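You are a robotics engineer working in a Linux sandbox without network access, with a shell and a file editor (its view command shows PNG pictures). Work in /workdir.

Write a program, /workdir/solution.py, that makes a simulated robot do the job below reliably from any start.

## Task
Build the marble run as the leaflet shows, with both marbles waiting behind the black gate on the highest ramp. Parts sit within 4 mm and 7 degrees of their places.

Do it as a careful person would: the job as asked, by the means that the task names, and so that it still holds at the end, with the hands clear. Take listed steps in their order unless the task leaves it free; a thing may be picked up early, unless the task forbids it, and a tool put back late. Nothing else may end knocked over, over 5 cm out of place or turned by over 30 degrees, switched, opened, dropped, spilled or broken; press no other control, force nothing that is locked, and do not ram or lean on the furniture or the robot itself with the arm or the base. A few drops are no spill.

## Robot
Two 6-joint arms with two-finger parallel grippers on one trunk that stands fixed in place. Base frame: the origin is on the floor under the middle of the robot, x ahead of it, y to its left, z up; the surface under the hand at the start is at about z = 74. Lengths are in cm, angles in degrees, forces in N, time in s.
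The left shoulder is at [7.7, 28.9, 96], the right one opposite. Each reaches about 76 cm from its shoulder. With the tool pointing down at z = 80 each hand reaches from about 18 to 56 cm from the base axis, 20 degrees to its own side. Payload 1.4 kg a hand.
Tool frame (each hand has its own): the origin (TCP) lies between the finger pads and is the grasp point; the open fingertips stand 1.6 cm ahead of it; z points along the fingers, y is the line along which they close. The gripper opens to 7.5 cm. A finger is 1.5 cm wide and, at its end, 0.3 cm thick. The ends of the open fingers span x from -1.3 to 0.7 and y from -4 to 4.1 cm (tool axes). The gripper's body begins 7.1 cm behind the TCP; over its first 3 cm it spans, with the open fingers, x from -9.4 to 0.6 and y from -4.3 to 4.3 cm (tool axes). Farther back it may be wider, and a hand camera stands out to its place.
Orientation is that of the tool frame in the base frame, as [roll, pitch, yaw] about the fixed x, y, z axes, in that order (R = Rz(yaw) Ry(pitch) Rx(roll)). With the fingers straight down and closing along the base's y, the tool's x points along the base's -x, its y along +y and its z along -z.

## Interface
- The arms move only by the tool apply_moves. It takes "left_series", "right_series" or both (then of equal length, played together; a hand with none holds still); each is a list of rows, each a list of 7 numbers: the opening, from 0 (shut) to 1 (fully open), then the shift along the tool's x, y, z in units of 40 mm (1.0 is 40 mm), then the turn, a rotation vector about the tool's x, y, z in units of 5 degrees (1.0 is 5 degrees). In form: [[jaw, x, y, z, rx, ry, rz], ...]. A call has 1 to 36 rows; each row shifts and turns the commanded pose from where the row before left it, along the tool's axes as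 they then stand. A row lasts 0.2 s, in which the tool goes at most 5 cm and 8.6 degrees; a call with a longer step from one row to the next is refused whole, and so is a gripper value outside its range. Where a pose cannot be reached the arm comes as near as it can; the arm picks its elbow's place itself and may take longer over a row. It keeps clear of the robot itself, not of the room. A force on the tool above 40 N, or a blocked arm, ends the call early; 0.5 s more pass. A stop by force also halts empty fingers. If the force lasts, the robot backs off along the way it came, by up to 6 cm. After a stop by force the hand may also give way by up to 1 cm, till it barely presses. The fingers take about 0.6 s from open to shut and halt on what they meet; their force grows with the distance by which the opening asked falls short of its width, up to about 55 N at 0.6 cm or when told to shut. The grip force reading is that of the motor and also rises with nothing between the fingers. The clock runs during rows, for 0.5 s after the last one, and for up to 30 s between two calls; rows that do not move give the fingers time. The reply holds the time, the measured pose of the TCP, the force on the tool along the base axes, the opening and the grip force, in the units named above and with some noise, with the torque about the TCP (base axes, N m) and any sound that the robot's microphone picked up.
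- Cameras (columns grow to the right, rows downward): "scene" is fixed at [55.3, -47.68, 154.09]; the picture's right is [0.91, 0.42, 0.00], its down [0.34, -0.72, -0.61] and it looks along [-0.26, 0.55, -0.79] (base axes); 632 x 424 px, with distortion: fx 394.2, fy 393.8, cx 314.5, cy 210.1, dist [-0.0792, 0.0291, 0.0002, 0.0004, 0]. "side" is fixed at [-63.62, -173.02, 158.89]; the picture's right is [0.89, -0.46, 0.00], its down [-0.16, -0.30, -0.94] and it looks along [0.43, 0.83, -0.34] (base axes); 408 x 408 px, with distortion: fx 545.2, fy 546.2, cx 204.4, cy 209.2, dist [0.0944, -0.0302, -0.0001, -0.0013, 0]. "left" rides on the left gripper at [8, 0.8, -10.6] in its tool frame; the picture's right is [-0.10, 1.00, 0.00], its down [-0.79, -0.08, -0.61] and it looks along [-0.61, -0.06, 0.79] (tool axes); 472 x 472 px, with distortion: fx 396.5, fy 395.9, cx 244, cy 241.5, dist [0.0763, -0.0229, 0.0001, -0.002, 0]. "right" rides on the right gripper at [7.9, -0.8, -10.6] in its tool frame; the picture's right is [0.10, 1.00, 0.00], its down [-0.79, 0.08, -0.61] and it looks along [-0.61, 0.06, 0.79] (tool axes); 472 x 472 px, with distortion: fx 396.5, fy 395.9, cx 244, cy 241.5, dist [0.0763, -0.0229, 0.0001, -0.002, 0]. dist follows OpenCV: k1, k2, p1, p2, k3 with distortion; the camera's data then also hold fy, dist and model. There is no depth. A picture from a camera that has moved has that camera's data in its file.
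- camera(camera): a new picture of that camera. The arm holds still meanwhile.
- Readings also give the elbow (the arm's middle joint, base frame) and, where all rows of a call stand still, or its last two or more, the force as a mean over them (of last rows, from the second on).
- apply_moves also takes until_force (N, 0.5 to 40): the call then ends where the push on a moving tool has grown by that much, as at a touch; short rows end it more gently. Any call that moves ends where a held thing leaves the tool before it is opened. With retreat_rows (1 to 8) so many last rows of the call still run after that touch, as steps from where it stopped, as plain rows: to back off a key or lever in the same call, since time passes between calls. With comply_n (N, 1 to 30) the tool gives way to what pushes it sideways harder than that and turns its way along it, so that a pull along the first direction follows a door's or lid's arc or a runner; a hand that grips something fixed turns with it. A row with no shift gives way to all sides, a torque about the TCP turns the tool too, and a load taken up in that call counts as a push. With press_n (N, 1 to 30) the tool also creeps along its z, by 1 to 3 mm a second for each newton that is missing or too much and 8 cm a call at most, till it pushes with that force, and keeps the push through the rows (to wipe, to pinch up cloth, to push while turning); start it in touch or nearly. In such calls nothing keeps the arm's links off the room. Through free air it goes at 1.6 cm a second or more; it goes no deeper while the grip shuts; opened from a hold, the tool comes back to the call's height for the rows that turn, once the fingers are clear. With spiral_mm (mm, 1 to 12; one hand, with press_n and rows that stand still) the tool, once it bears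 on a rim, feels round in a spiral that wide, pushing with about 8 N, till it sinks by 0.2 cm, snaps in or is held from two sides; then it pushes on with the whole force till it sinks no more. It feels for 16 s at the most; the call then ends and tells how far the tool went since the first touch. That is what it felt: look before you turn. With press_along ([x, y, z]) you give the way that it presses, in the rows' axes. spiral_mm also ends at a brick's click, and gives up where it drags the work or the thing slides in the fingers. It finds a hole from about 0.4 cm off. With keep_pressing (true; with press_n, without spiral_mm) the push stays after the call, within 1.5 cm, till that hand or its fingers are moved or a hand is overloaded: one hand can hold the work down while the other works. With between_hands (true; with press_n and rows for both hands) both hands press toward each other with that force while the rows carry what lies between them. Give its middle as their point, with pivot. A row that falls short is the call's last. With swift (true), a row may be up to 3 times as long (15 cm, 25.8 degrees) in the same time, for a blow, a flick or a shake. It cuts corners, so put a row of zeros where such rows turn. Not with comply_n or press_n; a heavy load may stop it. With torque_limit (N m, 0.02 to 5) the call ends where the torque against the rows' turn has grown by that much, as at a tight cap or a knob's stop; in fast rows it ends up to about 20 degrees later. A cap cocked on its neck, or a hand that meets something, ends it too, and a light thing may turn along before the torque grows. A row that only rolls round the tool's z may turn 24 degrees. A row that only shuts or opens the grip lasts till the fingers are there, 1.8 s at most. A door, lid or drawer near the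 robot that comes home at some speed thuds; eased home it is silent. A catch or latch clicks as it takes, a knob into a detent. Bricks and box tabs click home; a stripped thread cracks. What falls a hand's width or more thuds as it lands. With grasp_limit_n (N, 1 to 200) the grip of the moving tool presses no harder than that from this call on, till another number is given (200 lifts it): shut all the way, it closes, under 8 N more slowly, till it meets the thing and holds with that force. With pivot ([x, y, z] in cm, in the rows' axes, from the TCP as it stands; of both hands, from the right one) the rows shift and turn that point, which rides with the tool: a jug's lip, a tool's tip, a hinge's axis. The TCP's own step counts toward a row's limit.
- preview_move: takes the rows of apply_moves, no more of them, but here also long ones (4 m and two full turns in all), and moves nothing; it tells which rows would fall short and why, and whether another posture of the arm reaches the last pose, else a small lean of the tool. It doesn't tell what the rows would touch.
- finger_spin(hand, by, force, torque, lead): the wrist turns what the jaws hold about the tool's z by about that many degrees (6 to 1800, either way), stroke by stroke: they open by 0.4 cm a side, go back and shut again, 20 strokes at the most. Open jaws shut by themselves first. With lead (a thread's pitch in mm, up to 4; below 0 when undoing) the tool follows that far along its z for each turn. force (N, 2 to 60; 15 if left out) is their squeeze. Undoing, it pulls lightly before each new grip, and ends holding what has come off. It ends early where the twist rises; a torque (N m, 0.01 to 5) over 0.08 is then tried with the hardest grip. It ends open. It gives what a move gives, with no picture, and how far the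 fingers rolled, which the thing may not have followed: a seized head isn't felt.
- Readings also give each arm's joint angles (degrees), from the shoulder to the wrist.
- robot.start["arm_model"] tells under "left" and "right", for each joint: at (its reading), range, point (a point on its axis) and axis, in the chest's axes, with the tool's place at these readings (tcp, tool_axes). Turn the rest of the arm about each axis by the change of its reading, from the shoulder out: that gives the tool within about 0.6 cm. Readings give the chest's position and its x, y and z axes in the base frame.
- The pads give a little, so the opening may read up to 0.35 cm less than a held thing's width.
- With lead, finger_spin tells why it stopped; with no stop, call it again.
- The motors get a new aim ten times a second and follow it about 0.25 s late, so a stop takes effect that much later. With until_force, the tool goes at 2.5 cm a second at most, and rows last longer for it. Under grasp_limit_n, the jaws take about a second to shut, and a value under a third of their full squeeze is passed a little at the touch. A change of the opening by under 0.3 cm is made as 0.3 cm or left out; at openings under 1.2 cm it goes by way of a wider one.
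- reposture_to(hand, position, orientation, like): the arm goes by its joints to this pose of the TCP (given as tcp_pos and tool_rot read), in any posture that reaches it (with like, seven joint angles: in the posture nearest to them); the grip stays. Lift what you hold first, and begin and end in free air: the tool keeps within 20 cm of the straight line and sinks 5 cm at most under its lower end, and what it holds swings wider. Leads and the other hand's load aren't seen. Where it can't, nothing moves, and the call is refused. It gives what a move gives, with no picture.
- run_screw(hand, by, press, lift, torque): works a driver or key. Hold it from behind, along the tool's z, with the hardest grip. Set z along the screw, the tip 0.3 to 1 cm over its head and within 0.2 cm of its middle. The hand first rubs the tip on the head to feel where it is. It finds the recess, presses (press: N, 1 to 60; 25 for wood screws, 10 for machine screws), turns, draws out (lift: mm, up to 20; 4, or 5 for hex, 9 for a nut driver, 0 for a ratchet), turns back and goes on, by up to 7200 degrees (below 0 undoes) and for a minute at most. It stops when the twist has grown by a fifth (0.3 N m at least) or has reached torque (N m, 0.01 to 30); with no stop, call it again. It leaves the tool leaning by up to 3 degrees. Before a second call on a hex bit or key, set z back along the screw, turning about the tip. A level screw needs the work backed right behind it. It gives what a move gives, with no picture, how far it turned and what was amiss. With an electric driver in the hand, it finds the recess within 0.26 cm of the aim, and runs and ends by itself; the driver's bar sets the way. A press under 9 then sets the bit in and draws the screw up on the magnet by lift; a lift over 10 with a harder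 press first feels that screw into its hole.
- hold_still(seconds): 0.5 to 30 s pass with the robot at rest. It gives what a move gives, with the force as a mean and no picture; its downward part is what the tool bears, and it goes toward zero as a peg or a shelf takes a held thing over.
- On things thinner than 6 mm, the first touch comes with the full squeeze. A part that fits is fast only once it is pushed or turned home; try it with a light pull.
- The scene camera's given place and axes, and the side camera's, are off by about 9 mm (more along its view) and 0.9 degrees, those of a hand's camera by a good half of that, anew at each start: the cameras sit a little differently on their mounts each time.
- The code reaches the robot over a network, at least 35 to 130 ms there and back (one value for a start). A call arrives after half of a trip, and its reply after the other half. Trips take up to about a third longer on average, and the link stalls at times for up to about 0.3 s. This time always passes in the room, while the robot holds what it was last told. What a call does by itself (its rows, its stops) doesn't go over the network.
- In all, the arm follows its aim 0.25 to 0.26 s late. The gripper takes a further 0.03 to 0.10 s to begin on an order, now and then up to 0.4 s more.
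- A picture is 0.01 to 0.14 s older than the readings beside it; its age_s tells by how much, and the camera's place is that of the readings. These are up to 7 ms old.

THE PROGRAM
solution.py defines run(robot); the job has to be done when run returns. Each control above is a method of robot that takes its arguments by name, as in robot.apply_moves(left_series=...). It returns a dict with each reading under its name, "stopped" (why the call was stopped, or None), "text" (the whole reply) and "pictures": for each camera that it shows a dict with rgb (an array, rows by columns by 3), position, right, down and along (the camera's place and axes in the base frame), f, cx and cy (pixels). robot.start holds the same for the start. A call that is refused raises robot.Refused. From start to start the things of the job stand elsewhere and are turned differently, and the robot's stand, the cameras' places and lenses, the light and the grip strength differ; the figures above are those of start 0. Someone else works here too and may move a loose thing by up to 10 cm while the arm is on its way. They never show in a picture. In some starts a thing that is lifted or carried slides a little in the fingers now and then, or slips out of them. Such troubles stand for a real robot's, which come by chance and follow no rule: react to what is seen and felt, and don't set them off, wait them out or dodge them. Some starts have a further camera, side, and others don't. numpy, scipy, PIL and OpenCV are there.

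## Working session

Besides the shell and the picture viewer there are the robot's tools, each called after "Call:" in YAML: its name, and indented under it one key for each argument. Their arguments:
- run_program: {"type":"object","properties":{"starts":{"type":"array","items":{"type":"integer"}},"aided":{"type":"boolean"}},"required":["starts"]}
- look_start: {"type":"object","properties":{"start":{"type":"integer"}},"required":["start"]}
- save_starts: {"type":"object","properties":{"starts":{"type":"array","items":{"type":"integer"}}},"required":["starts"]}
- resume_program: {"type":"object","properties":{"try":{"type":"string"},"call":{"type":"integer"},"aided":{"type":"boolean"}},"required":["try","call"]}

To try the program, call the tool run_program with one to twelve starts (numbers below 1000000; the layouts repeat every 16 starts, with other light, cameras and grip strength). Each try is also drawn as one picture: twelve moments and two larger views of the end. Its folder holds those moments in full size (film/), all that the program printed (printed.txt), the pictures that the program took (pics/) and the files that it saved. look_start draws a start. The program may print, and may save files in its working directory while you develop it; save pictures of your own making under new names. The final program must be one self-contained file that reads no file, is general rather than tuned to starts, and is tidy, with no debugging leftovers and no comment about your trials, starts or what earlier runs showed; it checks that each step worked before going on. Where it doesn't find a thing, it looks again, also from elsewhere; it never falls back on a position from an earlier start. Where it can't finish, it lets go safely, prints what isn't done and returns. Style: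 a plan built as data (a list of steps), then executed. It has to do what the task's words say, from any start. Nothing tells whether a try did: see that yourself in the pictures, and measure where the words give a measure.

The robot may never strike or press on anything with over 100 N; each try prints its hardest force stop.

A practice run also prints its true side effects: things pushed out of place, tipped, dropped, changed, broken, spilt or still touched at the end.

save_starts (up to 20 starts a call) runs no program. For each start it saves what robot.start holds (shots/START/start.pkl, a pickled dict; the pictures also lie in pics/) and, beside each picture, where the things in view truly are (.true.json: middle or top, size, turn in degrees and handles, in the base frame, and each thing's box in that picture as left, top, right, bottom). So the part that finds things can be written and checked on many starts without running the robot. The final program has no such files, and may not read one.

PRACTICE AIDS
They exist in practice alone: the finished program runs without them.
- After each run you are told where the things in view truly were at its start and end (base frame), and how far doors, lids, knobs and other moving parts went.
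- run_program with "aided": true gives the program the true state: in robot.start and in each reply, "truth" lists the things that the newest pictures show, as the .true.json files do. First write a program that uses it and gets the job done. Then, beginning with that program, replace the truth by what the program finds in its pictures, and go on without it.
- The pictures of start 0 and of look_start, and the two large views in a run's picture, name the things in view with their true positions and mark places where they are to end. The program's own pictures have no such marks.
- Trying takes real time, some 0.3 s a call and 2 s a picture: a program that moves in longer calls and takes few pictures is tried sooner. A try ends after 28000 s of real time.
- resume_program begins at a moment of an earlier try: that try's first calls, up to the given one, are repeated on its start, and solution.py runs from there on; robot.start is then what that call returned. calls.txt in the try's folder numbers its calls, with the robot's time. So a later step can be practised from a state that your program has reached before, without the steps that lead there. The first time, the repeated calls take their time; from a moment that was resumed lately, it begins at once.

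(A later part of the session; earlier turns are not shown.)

View /workdir/tmp/m.png

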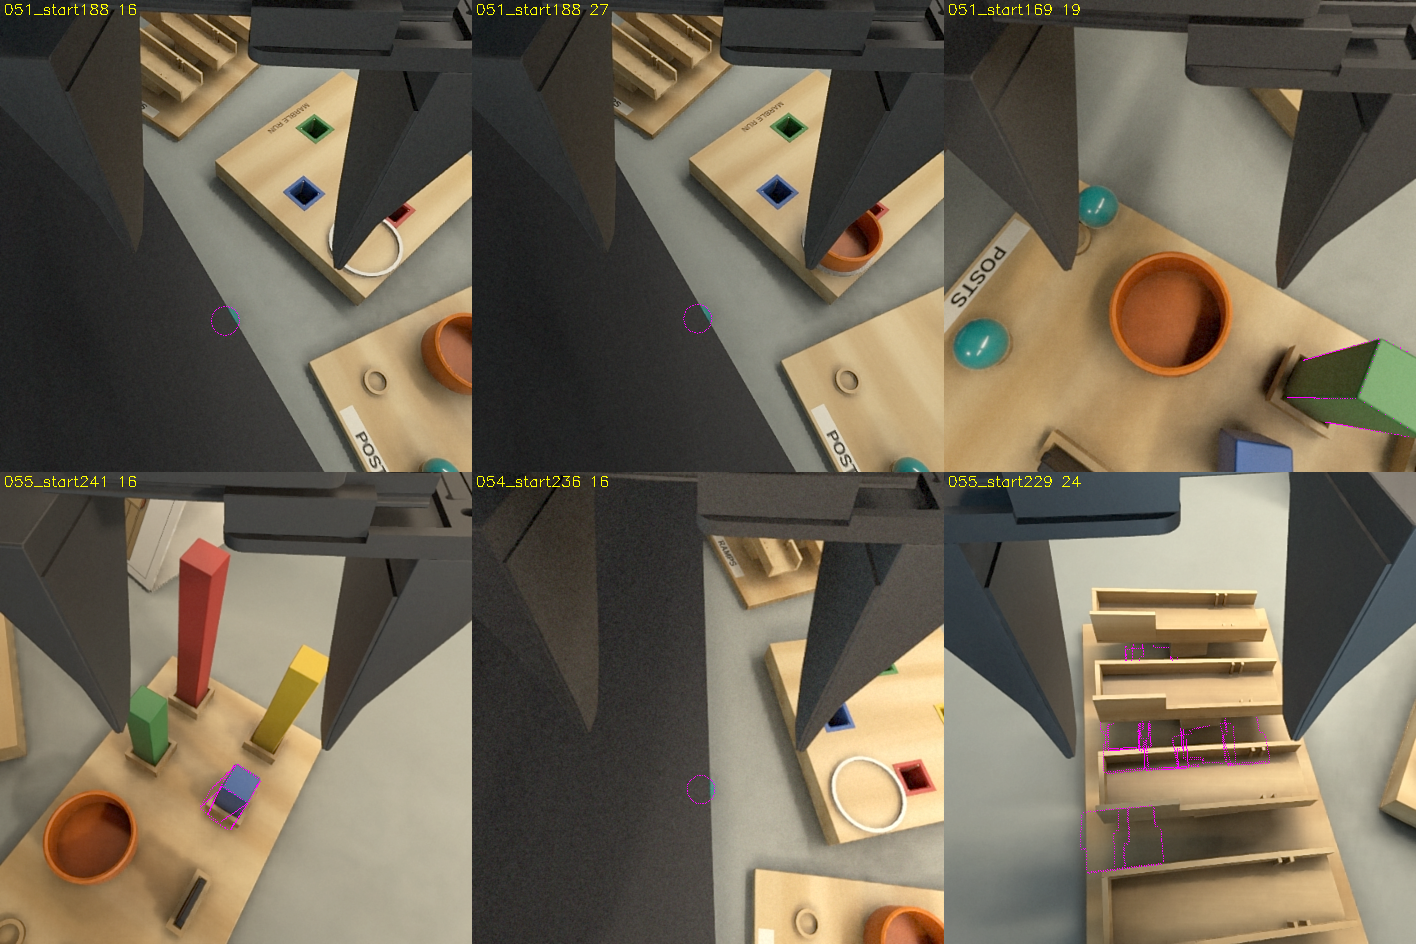

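```bash
cd /workdir && ls && wc -l src/*.py
```

```text
ba.py
build.py
cmp.py
dev.py
devtail.py
edit.py
explib.py
explib2.py
extra.py
j1.py
kin.py
lg
mont.py
pics
replay.py
resume.py
runs
score.py
shots
solution.py
src
st
start0
t1.py
t2.py
t3.py
t4.py
tmp
view.py
   140 src/a_geom.py
   502 src/b_vision.py
   280 src/c_parts.py
   102 src/d_chain.py
   281 src/e_arm.py
   420 src/f_world.py
   364 src/g_plan.py
   786 src/h_job.py
    13 src/head.py
  2888 total
```

```bash
cd /workdir && cat src/h_job.py
```

```text
# ---------------------------------------------------------------- the leaflet as data

# seat: the part's pose on what it rests on; depth: how far it goes into or over that;
# foot: the point of the part that enters first; play: how well that has to be aimed;
# wobble: how far it may then sit off (cm across, cm up, degrees of tilt and of turn);
# let_go: where it is released, from its seat, if it is to roll there by itself;
# rim: the radius of a foot so wide that one edge may stay perched on the mouth.
Step = collections.namedtuple('Step', 'label part on seat depth foot play wobble let_go rim',
                              defaults=[None, 0])


def post_and_ramp(colour):
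    post, half = colour + ' post', POSTS[colour] / 2
    return [Step(post, post, 'base', SOCKETS[colour] @ flat(0, 0, half - SOCKET_DEPTH),
                 SOCKET_DEPTH + 0.1, (0, 0, -half), 0.045, (0.04, 0.02, 0.3, 1)),
            Step('ramp on the ' + post, 'ramp', post, flat(0, 0, half - COLLAR_DEPTH),
                 COLLAR_DEPTH, (0, 0, 0), 0.045, (0.12, 0.1, 1.2, 1.5))]


def marble_step(label, x):
    seat, start = (apply(TROUGH, (along, 0, FLOOR + MARBLE + 0.01)) for along in (x, -2.0))
    return Step(label, 'marble', TOP_RAMP, pose(seat), 0, (0, 0, 0), 0.12, (0.2, 0.1, 0.1, 0.1),
                start - seat + 1.4 * EZ)


FLOOR, TOP_RAMP = 0.31, 'ramp on the red post'
PLAN = [Step('cup', 'cup', 'base', flat(*RING, 0), 0.42, (0, 0, 0), 0.04, (0.08, 0.04, 0.4, 0.1), rim=2.95),
        *post_and_ramp('blue'), *post_and_ramp('green'), *post_and_ramp('yellow'), *post_and_ramp('red'),
        Step('gate', 'gate', TOP_RAMP, pose(apply(TROUGH, (SLOT, 0, FLOOR))),
             1.27, (0, 0, 0), 0.04, (0.1, 0.06, 3, 1.5)),
        marble_step('first marble', SLOT - 0.2 - MARBLE),
        marble_step('second marble', SLOT - 0.2 - 3 * MARBLE)]
STEPS = {step.label: step for step in PLAN}


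# ---------------------------------------------------------------- doing the job

MOUNT_SPREAD = (0.3, 0.3, 0.5, 0.3, 0.3, 0.3)
MISFIT = 4.5                # standard deviations by which a sight may disagree with the others
PATIENCE = 80               # how many actions a step may take
TRIES = 14                  # how often a part is tried for its mouth with one grip
MIDDLE = np.array([36, 0])  # where both hands reach best
HOVER = 0.7                 # how far above its mouth a part is lined up


class Builder:
    def __init__(self, robot):
        self.world = World(robot)
        self.planner = Planner(self.world)
        eye = Picture(robot.start['pictures']['scene']).eye[:3, 3]
        self.parks = {arm: self.planner.park(arm, eye) for arm in self.world.arms}
        self.built, self.checked, self.unfound = {}, set(), set()

    # -- getting about

    def travel(self, arm, *goals):
        """Go to the first of some postures to which there is a way."""
        for goal, caution in itertools.product(goals, (1.0, 0.35)):
            legs = self.planner.way(arm, goal, caution)
            if legs:
                for path, pace in legs:
                    arm.follow(path, pace)
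                return
        raise Trouble(f'no free way for the {arm.name} arm')

    def reach(self, arm, tool):
        q, room = arm.joints_for(tool)
        if room < 1:
            raise Trouble(f'the {arm.name} arm cannot reach that far')
        self.travel(arm, q)

    def park(self, arm):
        if np.abs(arm.q - self.parks[arm]).max() > 3:
            self.travel(arm, self.parks[arm], *PARKS)

    # -- getting to know the table

    def calibrate(self, arm):
        """Learn the errors of an arm from pictures of the base, which has to stand still meanwhile."""
        world, base, other = self.world, self.built['base'], self.world.other(arm)
        self.park(other)
        given, doubt = flat(*base.pose[:2, 3], DECK, yaw_of(base.pose)), 0.01 if other.calibrated else 3.0
        sights, views, visited, misfit = [], [], [], 0
        for opening in (7.5, 5.0, 3.0, 6.5, 4.0, 7.5, 5.5, 7.0):
            qs = self.planner.viewpoints(arm, base.pose[:3, 3], (24, 29, 34), 3.0 if sights else 5.0)
            if sights:
                novelty = np.linalg.norm((qs[:, None] - visited) * (1, 1, 1, 1, 1, 0.5), axis=2).min(axis=1)
                order = np.argsort(-novelty)[len(qs) // 8:]
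            else:
                order = np.argsort(np.abs(qs[:, 4:] - (90, 0)).sum(axis=1))[len(views):]
            arm.opening = opening
            self.travel(arm, *qs[order[:9:3]])
            picture = world.look(arm)
            visited.append(arm.q)
            views.append((picture, finger_edges(arm.width), []))
            fit = world.find_base(picture, 1.0 if sights else 2.0)
            if fit:
                world.learn_colours(picture, fit.poses[base])
                sights.append((arm.q, inverse(picture.eye) @ fit.poses[base], fit.cover))
                base.pose, misfit = arm.calibrate(sights, given, doubt)
            if len(sights) == 5 or misfit > MISFIT:
                break
        self.fit_mount(arm, views)
        if sights:
            base.pose, misfit = arm.calibrate(sights, given, doubt)
        if misfit > MISFIT or len(sights) < 3 or (other.calibrated and self.relocate() > 1.2):
            arm.set_errors(0 * arm.errors)
            base.pose = given
            self.relocate()
            raise Trouble(f'the {arm.name} hand does not find the base where it seemed to be')
        arm.calibrated, base.doubt = True, 0.3

    @staticmethod
    def fit_mount(arm, views):
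        """Correct the pose of a hand's camera by how it sees the fingers."""
        fit = Fit(views, lambda x: [inverse(arm.mount @ nudge(x))] * len(views), MOUNT_SPREAD, 4000)
        arm.mount = arm.mount @ nudge(fit.x)

    def relocate(self):
        """Find the base afresh, and tell by how many cm it has moved."""
        base = self.built['base']
        for picture in self.glimpses('base'):
            fit = self.world.find_base(picture, 2.0)
            if fit:
                distance, angle = gap(base.pose, fit.poses[base])
                base.pose, base.doubt = fit.poses[base], 0.3
                return max(distance, angle / 3)
        raise Trouble('the base is not to be seen')

    def overlook(self, point, distance=34, nth=0):
        """A picture of a point from above, by the hand on its side if that can."""
        for arm in sorted(self.world.arms[::1 if point[1] < 0 else -1], key=lambda arm: not arm.calibrated):
            qs = self.planner.viewpoints(arm, point, (distance, distance + 6), 3.0)
            if len(qs):
                plain = np.abs(qs[:, 4:] - (90, 0)).sum(axis=1) + np.arange(len(qs))
                order = self.planner.random.permutation(len(qs)) if nth else np.argsort(plain)
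                self.park(self.world.other(arm))
                arm.opening = 7.5
                self.travel(arm, *qs[order[:3]])
                return self.world.look(arm)
        return None

    def glimpses(self, name):
        """Pictures of where a fixture is thought to be, then of other places where it may be."""
        known, area = self.world.named(name), np.reshape(FIXTURES[name], (2, 2)).T
        for nth in range(8):
            spot = known[0].centre[:2] if known and nth < 3 else self.planner.random.uniform(*area)
            picture = self.overlook(np.r_[spot, BOARD + 3], 34, nth)
            if picture:
                yield picture

    def rise(self, arm):
        """Lift a hand clear of the parts before they are known."""
        arm.follow(np.array([arm.q, arm.q - np.eye(6)[1] * 12]), 3.0)

    def overview(self, names):
        """Find things with the scene camera, which is aligned by whatever is well known."""
        world = self.world
        for arm in world.arms:
            self.park(arm)
        scene = world.look()
        world.things = [thing for thing in world.things if thing.doubt < 0.5]
        for base in world.named('base'):
            world.learn_colours(scene, base.pose)
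        world.discover(scene, names)
        if world.missing('base') and not self.inspect('base'):
            raise Trouble('the base is not to be seen')
        self.built['base'], = world.named('base')

    def inspect(self, name):
        """Find a fixture afresh with a hand's camera, and the parts that it holds."""
        world, known = self.world, self.world.named(name)
        parts = [thing for thing in world.things if world.under(thing) in known]
        for picture in self.glimpses(name):
            world.things = [thing for thing in world.things if thing not in known]
            world.discover(picture, [name])
            for board in world.named(name):
                for thing in parts:
                    thing.pose = board.pose @ inverse(known[0].pose) @ thing.pose
                self.examine(picture, [part for part in HOMES if HOMES[part][0] == name], False)
                return True
            world.things += known
        return False

    def survey(self):
        """Find the base, the boards and the parts, and calibrate both arms."""
        right, left = self.world.arms
        plain = [*FIXTURES, *(name for name in PARTS if name not in ('gate', 'ramp'))]
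        for chore, item in [(self.rise, right), (self.rise, left), (self.overview, plain),
                            (self.calibrate, right), (self.overview, plain), (self.inspect, 'post board'),
                            (self.calibrate, left), (self.inspect, 'ramp board')]:
            for tries_left in (2, 1, 0):
                try:
                    chore(item)
                    break
                except Trouble as trouble:
                    print(trouble)
                    if not tries_left:
                        raise

    def lost(self):
        return [name for name in PARTS if self.world.missing(name) and name not in self.unfound]

    def search(self):
        """Look for missing parts where they last were, with the scene camera, then all over the table."""
        world = self.world
        for thing in list(world.things):
            if thing.name in PARTS and thing.doubt > 0.6 and thing in world.things:
                self.examine(self.overlook(thing.centre, 30, thing.mishaps), [], False)
        places = [world.last_seen[name] for name in self.lost() if name in world.last_seen]
        self.sweep(places, 32, 0)
        if self.lost():
            for arm in world.arms:
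                self.park(arm)
            scene = world.look()
            for fallen, name in itertools.product((False, True), self.lost()):
                if world.missing(name):
                    self.sweep(world.hints(scene, name, fallen), 26, 0)
        tour = sorted(TOUR, key=lambda spot: min((np.linalg.norm(spot - place) for place in places), default=0))
        self.sweep(2 * places + tour, 34, 1)
        self.unfound.update(self.lost())
        world.mirages = [thing for thing in world.mirages if thing.name not in self.unfound]

    def sweep(self, spots, distance, nth):
        """Look at some spots for as long as a part is missing."""
        for spot in spots:
            if self.lost():
                self.examine(self.overlook(spot, distance, nth), self.lost())

    def examine(self, picture, names, fallen=True):
        """Check the known parts against a picture, and look in it for missing ones."""
        if picture:
            lost = self.lost()
            self.world.review(picture, [thing for thing in self.world.things if thing.name in PARTS])
            names = [*names, *(name for name in self.lost() if name not in lost)]
            self.world.discover(picture, names)
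            if fallen:
                self.world.discover(picture, names, True)

    # -- close looks

    def seated(self, thing, step, times=1.0):
        """Set a part's pose to its seat, and give the freedom that it has there."""
        across, up, tilt, yaw = times * np.array(step.wobble)
        thing.pose = self.built[step.on].pose @ step.seat
        return Freedom([thing], pose(thing.centre), (across, across, up, tilt, tilt, yaw))

    def sight_build(self, picture, focus='base'):
        """Bring the pose of the base and all on it up to date, as this hand sees it from here."""
        world, base, thing = self.world, self.built['base'], self.built[focus]
        group = [base, *world.carried(base)]
        centre = pose((picture.arm.pose[:3, 3] + base.centre) / 2)
        freedoms = [] if thing is base else [self.seated(thing, STEPS[focus])]
        for reach in (0.2, 1.0):
            whole = Freedom(group, centre, reach * np.array([1, 1, 1, 1.5, 1.5, 2]))
            fit = world.refit(picture, whole, *freedoms)
            if fit.count < 30:
                return None
            if fit.match > 0.42:
                base.pose, thing.pose = fit.poses[base], fit.poses[thing]
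                return fit
        base.doubt = 3.0
        raise Trouble('the base is not where it was')

    def sight_held(self, picture, thing, settled=False, leeway=2.0):
        """Bring a held part's pose up to date; it may have slid or turned between the pads.

        A settled pose is given up only for one that fits clearly better. A part that has
        slid by more than the leeway (cm) calls for a new plan.
        """
        arm, refit, before = thing.carrier, self.world.refit, thing.local
        least = EXPECTED * GOOD_MATCH[thing.name]

        def tried(reach, start=arm.centred(before)):
            thing.local = start
            found = refit(picture, thing.slipping(reach))
            thing.local = before
            return found

        def merit(found):
            return found.match - 0.03 * gap(found.poses[thing], thing.pose)[0]

        kept = refit(picture, Freedom([thing], thing.pose, [1e-3] * 6), tries=0)
        fit, wider = tried(0.2), tried(0.8)
        if wider.match > max(fit.match + 0.04, least):
            fit = wider
        if gap(fit.poses[thing], thing.pose)[0] > 0.5:
            ray, slid = unit(PAD - arm.mount[:3, 3]) * (1, 0, 1), inverse(arm.pose) @ fit.poses[thing]
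            fit = max(fit, *(tried(0.3, pose(k * ray) @ slid) for k in (-1.2, -0.6, 0.6, 1.2)), key=merit)
        if fit.match < kept.match + (0.06 + gap(fit.poses[thing], thing.pose)[1] / 120 if settled else -0.05):
            fit = kept
        if fit.count > 20 and fit.match < least:
            swings = (swung(arm.centred(before), np.r_[0 * EY, angle * EY], PAD) for angle in range(-90, 91, 15))
            fit = max((tried(0.8, start) for start in swings), key=lambda fit: fit.score)
            if fit.match < GOOD_MATCH[thing.name]:
                fit = kept
                if not settled:
                    raise Trouble(f'the {thing.name} is not seen in the hand')
        thing.pose, corners = fit.poses[thing], thing.kind.corners
        if np.linalg.norm(apply(thing.local, corners) - apply(before, corners), axis=1).max() > leeway:
            raise Trouble(f'the {thing.name} has slid in the fingers')
        return fit
< truncated lines 303-456 >
...base'])
        self.built[step.label] = thing
        if self.verdict(world.look(arm), step)[0] == 'right':
            self.checked.add(step.label)

    def check(self, step):
        """Look from several sides whether a built part sits right; other parts in sight count too."""
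        thing, verdicts, place = self.built[step.label], collections.Counter(), None
        for nth in range(4):
            picture = self.overlook(thing.centre, 28, nth)
            verdict, seen = self.verdict(picture, step) if picture else ('hidden', None)
            verdicts[verdict] += 1
            place = place if seen is None else seen
            if verdict == 'right' or verdicts['askew'] > 1:
                break
        if not verdicts['right'] and verdicts['askew'] + verdicts['gone'] > 1:
            del self.built[step.label]
            thing.pass_to(None)
            self.checked -= {step.on, PLAN[PLAN.index(step) - 1].label}
            if place is None:
                self.world.forget(thing)
            else:
                thing.pose = place
            raise Trouble(f'the {thing.name} does not sit as the leaflet shows')
        self.checked.add(step.label)
        self.checked.update(other.label for other in PLAN if picture and other.label not in self.checked
                            and other.label in self.built and self.verdict(picture, other)[0] == 'right')

    def lay_down(self, thing, near=None):
        """Free a hand by laying its part on a free place."""
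        with self.as_built():
            place, away = self.planner.resting_site(thing, thing.centre if near is None else near)
        arm, tool = thing.carrier, place @ inverse(thing.local)
        self.park(self.world.other(arm))
        self.reach(arm, raised(tool, LIFT))
        arm.slide(tool, 0.6)
        self.let_go(arm, thing, away)
        self.world.forget(thing)

    def set_down(self, thing):
        """Free a hand that can go nowhere else, as low as it can sink."""
        arm = thing.carrier
        path = arm.line(raised(arm.pose, TABLE - arm.pose[2, 3]), True)
        gaps = self.world.clearance(arm, path, arm.width, (), apply(thing.local, thing.kind.dots))
        free = np.cumprod(gaps > 0.3).sum()
        if free > 1:
            arm.follow(path[:free], 0.9)
        self.let_go(arm, thing, raised)

    # -- the course of the job

    def held(self):
        return [thing for thing in self.world.things if thing.carrier in self.world.arms]

    @contextlib.contextmanager
    def as_built(self):
        """Plan, for a while, as though the whole run stood already."""
        world, things, parts = self.world, self.world.things, dict(self.built)
        for step in PLAN:
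            if step.label not in parts:
                parts[step.label] = Thing(step.part, world.kinds[step.part], parts[step.on].pose @ step.seat)
                parts[step.label].doubt = 0.8
        world.things = things + [part for part in parts.values() if part not in things]
        try:
            yield
        finally:
            world.things = things

    def rescue(self):
        """Take up a stray marble that the growing run would shut in, so as to lay it elsewhere."""
        for marble in self.world.named('marble'):
            if not (marble.carrier or marble.in_the_open or self.world.under(marble)):
                with self.as_built():
                    marble.in_the_open = bool(self.planner.takes(marble))
                for hold in () if marble.in_the_open else self.planner.takes(marble):
                    return self.take(hold, marble)

    def relay(self, things):
        """Lay one of these parts where both hands reach it; those that none can take get a new look."""
        for thing in things:
            for hold in () if thing.carrier else self.planner.takes(thing)[:1]:
                self.take(hold, thing)
            if thing.carrier:
                return self.lay_down(thing, MIDDLE)
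            thing.doubt, thing.mishaps = 0.7, thing.mishaps + 1
            if thing.mishaps > 2:
                self.world.forget(thing)

    def work(self, step):
        """One action toward a step of the plan."""
        world = self.world
        if step.label in self.built:
            return self.check(step)
        for thing in self.held():
            if thing.name != step.part or thing.mishaps > 2:
                self.lay_down(thing)
        if not self.held():
            self.unfound.discard(step.part)
            self.search()
        world.settle()
        if not self.held() and step.part != 'marble':
            self.rescue()
            if self.held():
                return
        things = [thing for thing in world.named(step.part) if thing not in self.built.values()]
        things = self.held() or sorted(things, key=lambda thing: (not thing.refound, -abs(thing.centre[1])))
        seat = self.seat(step)
        site = Site(seat, step.depth + 3, apply(seat, step.foot) + (step.depth + 0.3) * EZ)
        thing, actions = self.planner.choose(things, site)
        if not actions:
            self.relay(things)
            raise DeadEnd(f'no direct way to bring a {step.part} to its place' if things
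                          else f'no {step.part} is found')
        verb, hold, offer = actions[0]
        if verb == 'take':
            self.take(hold, thing)
            for marble in world.named('marble') if 'post' in thing.name else ():
                if self.planner.cornered(marble):
                    self.rake(thing, marble)
        elif verb == 'pass':
            self.hand_over(hold, thing, offer)
        else:
            self.put(hold, thing, step)

    def recover(self):
        """After trouble: note what has left the hands, and find again the fixtures that may have moved."""
        world, base = self.world, self.built['base']
        for thing in self.held():
            arm = thing.carrier
            thing.mishaps += 1
            arm.grip(0, thing.kind.force)
            if arm.width < max(arm.grasp.width - 0.8, 0.15):
                world.forget(thing)
        if base.doubt > 1.2:
            self.relocate()
        for name in BOARDS:
            if any(board.doubt > 1.2 for board in world.named(name)):
                self.inspect(name)

    def build(self):
        """Work through the plan; a step that goes wrong is looked at afresh."""
        effort, troubled = collections.Counter(), False
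        while to_do := [step for step in PLAN if step.label not in self.checked]:
            effort[to_do[0].label] += 1
            if effort[to_do[0].label] > PATIENCE:
                raise Trouble(f'the {to_do[0].label} cannot be put in its place')
            try:
                if troubled:
                    troubled = False
                    self.recover()
                self.work(to_do[0])
            except Trouble as trouble:
                print(f'{to_do[0].label}: {trouble}')
                effort[to_do[0].label] += trouble.weight
                troubled = True

    def finish(self):
        """Leave the hands empty and clear, and tell what is not done."""
        for chore in (self.lay_down, self.lay_down, self.set_down):
            for thing in self.held():
                with reporting():
                    chore(thing)
        for arm in self.world.arms * 2:
            with reporting():
                self.park(arm)
        undone = [step.label for step in PLAN if step.label not in self.checked]
        print('Not done: ' + ', '.join(undone) if undone else 'The marble run is built.')


class Placing:
    """A held part on its way into its seat, steered by the hand's camera.

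    A camera judges distance worst. Where that tells, the other hand helps by looking from the side.
    """

    def __init__(self, builder, thing, step):
        self.builder, self.world, self.thing, self.step = builder, builder.world, thing, step
        self.arm, self.helper = thing.carrier, None
        self.bias = np.eye(4)           # the part's pose as the helper sees it, on its seeming one
        self.offset = np.zeros(3)       # how far beside the mouth the try is aimed

    def goal(self, height):
        """The tool's pose that has the part so high over its seat."""
        place = pose(self.offset + height * EZ) @ self.builder.seat(self.step)
        return place @ inverse(self.thing.local @ self.bias)

    @property
    def foot(self):
        return apply(self.thing.local @ self.bias, self.step.foot)

    @property
    def off(self):
        """Where the part's foot is, from its seat."""
        return apply(self.arm.pose, self.foot) - apply(self.goal(0), self.foot)

    @property
    def height(self):
        return self.off[2]

    @property
    def perch(self):
        """How much higher than its middle the foot's edge is, by a clear tilt of the part."""
        up = self.thing.pose[:3, 2] @ self.builder.seat(self.step)[:3, :3]
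        tilt = np.linalg.norm(up[:2])
        return self.step.rim * tilt if tilt > 0.03 else 0

    @property
    def ray(self):
        """The way in which the hand's camera sees the part's foot."""
        return self.arm.pose[:3, :3] @ unit(self.foot - self.arm.mount[:3, 3])

    def sight(self, settled=True):
        picture = self.world.look(self.arm)
        if not (settled and (self.thing.edge_on or self.helper)):
            self.builder.sight_held(picture, self.thing, settled)
        fit = self.builder.sight_build(picture, self.step.on)
        if self.helper and not self.sight_aside(picture, self.world.look(self.helper), fit.count if fit else 30):
            self.builder.sight_held(picture, self.thing, settled)

    def sight_aside(self, own, aside, count):
        """Fit the part to the pictures of both hands; the own one shows the build by count samples."""
        world, thing, base = self.world, self.thing, self.builder.built['base']
        if world.realign(aside, [base, *world.carried(base)], (0.4, 0.4, 0.5, 0.7, 0.7, 0.7)).match < 0.4:
            return False
        pad, up = self.arm.pose @ pose(PAD), unit(np.cross(self.ray, self.arm.pose[:3, 1]))
        axes, start = np.c_[self.ray, np.cross(up, self.ray), up], thing.pose

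        def places(x):
            held = pad @ nudge(x[:6]) @ inverse(pad) @ start
            return held, pose(axes @ x[6:]) @ held

        fit = Fit([(picture, thing.kind.shape, world.hiders(picture, thing)) for picture in (own, aside)],
                  lambda x: [inverse(picture.eye) @ place for picture, place in zip((own, aside), places(x))],
                  (0.25, 0.02, 0.25, 0.2, 4, 0.3, 0.4, 0.04 + 6 / count, 0.1 + 6 / count), 3000)
        if fit.count < 20 or len(fit.outlines[1]) < 15 or fit.match < 0.85 * GOOD_MATCH[thing.name]:
            return False
        thing.pose, seen = places(fit.x)
        self.bias = inverse(thing.pose) @ seen
        return True

    def call_helper(self):
        """Bring the other hand to a new side view, if there is one."""
        other, foot = self.world.other(self.arm), apply(self.arm.pose, self.foot)
        qs = self.builder.planner.side_views(other, self.thing, foot, self.ray, self.arm.joints_for(self.goal(0))[0])
        with contextlib.suppress(Trouble):
            other.opening = 7.5
            self.builder.travel(other, *[q for q in qs if np.abs(q - other.q).max() > 25][:4])
            self.helper = other

    def line_up(self, height, sinking):
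        near = self.step.play * np.array([1, 1, 3])
        for _ in range(10):
            self.sight()
            if (sinking and self.height < height
                    or self.arm.trim(self.goal(height), self.foot, near, 1.5, sinking)):
                break
        if np.linalg.norm(self.arm.miss(self.goal(height), self.foot, sinking)[0][:2]) > 0.7:
            raise Trouble(f'the {self.thing.name} cannot be lined up')

    def press(self, lined_up, height):
        """Push on toward a height, with the hand over the seat as it was lined up."""
        tool = pose(self.offset) @ self.builder.seat(self.step) @ inverse(lined_up)
        self.arm.slide(raised(tool, self.arm.pose[2, 3] - tool[2, 3] + height - self.height), 0.35, free=False)
        self.arm.relax()
        self.sight()

    def enter(self):
        """Line the part up just over the mouth, sink it in by the shoulder alone, and press it home."""
        arm, mouth = self.arm, self.step.depth
        q, _ = arm.joints_for(self.goal(mouth))
        slope = arm.chain.slopes(q, apply(self.goal(mouth), self.foot))[:3, 1]
        q[1] += HOVER / slope[2]
        arm.slide(arm.tool(q), 0.6)
        self.line_up(mouth, True)
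        lined_up = self.thing.local @ self.bias
        straight = np.linalg.norm(slope[:2] / slope[2]) < 0.15
        arm.sink(self.foot, max(self.height - mouth + (0.9 if straight else 0.35), 0.1))
        if straight:
            self.sight()
        else:
            self.press(lined_up, mouth - 1.0)
        for beyond in (0.4, 0.9):
            if 0.2 < self.height < mouth - 0.25:
                self.press(lined_up, -beyond)

    def seek(self):
        """Try for the mouth, first where it seems to be, then on a spiral drawn out along the camera's view."""
        mouth = self.step.depth
        for nth in range(TRIES):
            if nth % 4 == 1 or not nth and (self.ray[2] > -0.6 or self.thing.edge_on):
                self.call_helper()
                self.sight()
            level = self.ray * (1, 1, 0)
            along, across = (0.1 + 0.5 * level @ level) * unit(level), 0.08 * unit(np.cross(EZ, level))
            radius, angle = math.sqrt(max(nth - 1, 0) / TRIES), 2.4 * nth
            self.offset = radius * (math.cos(angle) * along + math.sin(angle) * across)
            self.enter()
            if np.linalg.norm(self.off[:2]) > 1.3:
                raise Trouble(f'the {self.thing.name} has slid off beside its seat')
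            if self.height + self.perch < min(0.35 + 0.03 * nth, mouth * (0.3 + 0.15 * nth)):
                return
            self.arm.slide(self.goal(mouth + 1.6), 0.6)
            self.sight()
        raise Trouble(f'the {self.thing.name} does not go in')

    def insert(self):
        """Bring the part to where it is let go; after trouble, draw it straight up again."""
        arm = self.arm
        try:
            self.sight(False)
            arm.grasp = arm.grasp._replace(cost=arm.grasp.cost + 4)     # a second time, a new grip may do better
            if self.step.depth:
                self.seek()
            else:
                arm.slide(self.goal(0), 0.6)
                self.line_up(0, False)
        except Trouble:
            arm.retreat(raised, self.step.depth + 3)
            raise


def run(robot):
    builder = Builder(robot)
    try:
        builder.survey()
        builder.build()
        builder.checked -= {step.label for step in PLAN if step.part in ('cup', 'ramp', 'marble')}
        builder.build()
    except Trouble as trouble:
        print(f'Giving up: {trouble}')
    builder.finish()
```

```bash
cd /workdir && sed -n 260,420p src/h_job.py
```

```text
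                base.pose, thing.pose = fit.poses[base], fit.poses[thing]
                return fit
        base.doubt = 3.0
        raise Trouble('the base is not where it was')

    def sight_held(self, picture, thing, settled=False, leeway=2.0):
        """Bring a held part's pose up to date; it may have slid or turned between the pads.

        A settled pose is given up only for one that fits clearly better. A part that has
        slid by more than the leeway (cm) calls for a new plan.
        """
        arm, refit, before = thing.carrier, self.world.refit, thing.local
        least = EXPECTED * GOOD_MATCH[thing.name]

        def tried(reach, start=arm.centred(before)):
            thing.local = start
            found = refit(picture, thing.slipping(reach))
            thing.local = before
            return found

        def merit(found):
            return found.match - 0.03 * gap(found.poses[thing], thing.pose)[0]

        kept = refit(picture, Freedom([thing], thing.pose, [1e-3] * 6), tries=0)
        fit, wider = tried(0.2), tried(0.8)
        if wider.match > max(fit.match + 0.04, least):
            fit = wider
        if gap(fit.poses[thing], thing.pose)[0] > 0.5:
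            ray, slid = unit(PAD - arm.mount[:3, 3]) * (1, 0, 1), inverse(arm.pose) @ fit.poses[thing]
            fit = max(fit, *(tried(0.3, pose(k * ray) @ slid) for k in (-1.2, -0.6, 0.6, 1.2)), key=merit)
        if fit.match < kept.match + (0.06 + gap(fit.poses[thing], thing.pose)[1] / 120 if settled else -0.05):
            fit = kept
        if fit.count > 20 and fit.match < least:
            swings = (swung(arm.centred(before), np.r_[0 * EY, angle * EY], PAD) for angle in range(-90, 91, 15))
            fit = max((tried(0.8, start) for start in swings), key=lambda fit: fit.score)
            if fit.match < GOOD_MATCH[thing.name]:
                fit = kept
                if not settled:
                    raise Trouble(f'the {thing.name} is not seen in the hand')
        thing.pose, corners = fit.poses[thing], thing.kind.corners
        if np.linalg.norm(apply(thing.local, corners) - apply(before, corners), axis=1).max() > leeway:
            raise Trouble(f'the {thing.name} has slid in the fingers')
        return fit

    def sight_offered(self, picture, thing):
        """Bring a part that the other hand holds out up to date, as this hand sees it."""
        frame = pose(thing.centre, picture.eye[:3, :3])
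        freedoms = [Freedom([thing], frame, (reach, reach, 0.3, 1.5, 1.5, 1.5)) for reach in (0.5, 1.2)]
        freedoms += [Freedom([thing], thing.carrier.pose @ pose(PAD), (0.6, 0.6, 0.6, 1.5, 9, 1.5))]
        fits = [self.world.refit(picture, freedom, tries=2000) for freedom in freedoms]
        fit = fits[np.argmax([fit.match - 0.04 * k for k, fit in enumerate(fits)])]
        if fit.match < EXPECTED * GOOD_MATCH[thing.name] or fit.count < 12:
            raise Trouble(f'the {thing.name} is not seen in the other hand')
        thing.pose = fit.poses[thing]
        return fit

    def sight_loose(self, picture, thing):
        """Bring a part that is to be taken up to date."""
        world, ground = self.world, self.world.under(thing)
        if ground is self.built['base']:
            self.sight_build(picture)
        elif ground:
            world.register(picture, ground)
            if world.at_home(picture, thing):
                return
        if not any(world.confirm(picture, thing, reach) for reach in (max(0.4, thing.doubt), 1.6)):
            world.forget(thing)
            world.discover(picture, [thing.name])
            if ground:
                ground.doubt = 1.5
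            raise Trouble(f'the {thing.name} is not where it was')

    def verdict(self, picture, step):
        """How a picture shows a built part: 'right', 'askew' with its pose, 'gone' or 'hidden'."""
        thing = self.built[step.label]
        if not self.sight_build(picture, step.on):
            return 'hidden', None
        fit, wider = (self.world.refit(picture, self.seated(thing, step, times)) for times in (1, 8))
        if wider.match > max(fit.match + 0.08, GOOD_MATCH[thing.name]):
            fit = wider
        if fit.count < 20 or fit.share < 0.2:
            return 'hidden', None
        if fit.match < EXPECTED * GOOD_MATCH[thing.name]:
            return 'gone' if fit.share > 0.45 else 'hidden', None
        place, ray = fit.poses[thing], unit(thing.centre - picture.eye[:3, 3])
        off = apply(place, thing.kind.middle) - thing.centre
        off -= 0.65 * (off @ ray) * ray             # distance is what a camera judges worst
        near = np.linalg.norm(off) < max(0.35, 3.5 * step.wobble[0]) and gap(thing.pose, place)[1] < 6.5
        return 'right' if near else 'askew', place

    # -- handling

    def approach(self, hold, thing, sight):
        """Bring the open hand round a part, looking twice on the way, and shut it."""
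        world, arm, grasp, away = self.world, hold.arm, hold.grasp, hold.away
        thing.relabel(hold.turn)
        arm.opening, effort = grasp.opening, self.planner.key(arm, thing.pose @ grasp.tool)
        self.planner.failed[effort] += 1
        self.reach(arm, away(thing.pose @ grasp.tool, LOOK_BACK))
        tips = hand_dots(0)[0]
        near = next((back for back in (3, 4, 5)
                     if thing.kind.distance(apply(away(grasp.tool, back), tips)).min() > 0.8), 6)
        for back in (near, 0):
            picture, expected = world.look(arm), thing.centre
            sight(picture, thing)
            if back:
                world.review(picture, [other for other in world.things if other is not thing and
                                       other.name in PARTS and np.linalg.norm(other.centre - expected) < 14])
            path = arm.line(raised(thing.pose @ grasp.tool, 0 if world.under(thing) else world.sunk(thing)))
            if (np.linalg.norm(thing.centre - expected) > 2
                    or world.clearance(arm, path, grasp.opening, [thing]).min() < -self.planner.slack):
                raise Trouble(f'the way to the {thing.name} is not as planned')
            if back:
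                arm.opening = self.planner.opening(arm, grasp, thing, path)
            goal = away(thing.pose @ grasp.tool, back)
            arm.slide(goal, 0.9 if back else 0.6)
            for _ in range(4):
                if arm.trim(goal, PAD, (0.2, 0.2, 0.3) if back else (0.12, 0.12, 0.3), 2.5):
                    break
        opening, before = arm.opening, arm.pose
        if np.linalg.norm(arm.miss(goal, PAD, False)[0][:3]) < 0.7:
            arm.grip(0, thing.kind.force)
        jolt = np.linalg.norm((inverse(before) @ arm.pose)[:3, 3] * (1, 0, 1))
        if abs(arm.width - grasp.width) > 0.35 or arm.width < 0.15 or jolt > 0.55:
            arm.grip(opening)
            arm.retreat(away, LOOK_BACK)
            raise Trouble(f'the {thing.name} was not gripped as meant')
        self.planner.failed[effort] -= 1
        thing.pass_to(arm)
        arm.grasp, thing.doubt = grasp, 0.3
        thing.local = arm.centred(thing.local)

    def let_go(self, arm, thing, away):
        arm.grip(self.planner.opening(arm, arm.grasp, thing, arm.line(away(arm.pose, LOOK_BACK), True)))
        if thing.carrier is arm:
            thing.pass_to(None)
        arm.retreat(away, LOOK_BACK)

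    def take(self, hold, thing):
        arm = hold.arm
        self.park(self.world.other(arm))
        self.approach(hold, thing, self.sight_loose)
        arm.retreat(raised if thing.kind.lift else hold.away, LIFT)
        self.sight_held(self.world.look(arm), thing)

    def rake(self, post, marble):
        """Use a held post to push a marble out of a corner, if it can get behind it."""
        world, arm, places = self.world, post.carrier, self.planner.stroke(post, marble)
        if places is None:
            return

        def tool(place):
            return pose(marble.centre) @ place @ inverse(post.local)

        self.reach(arm, tool(places[0]))
        picture = world.look(arm)
        self.sight_held(picture, post)
        if any(world.confirm(picture, marble, reach) for reach in (0.5, 1.6)):
            arm.slide(tool(places[1]), 0.6)
            for _ in range(3):
                arm.trim(tool(places[1]), post.local[:3, 3], 0.2, 1.5)
```

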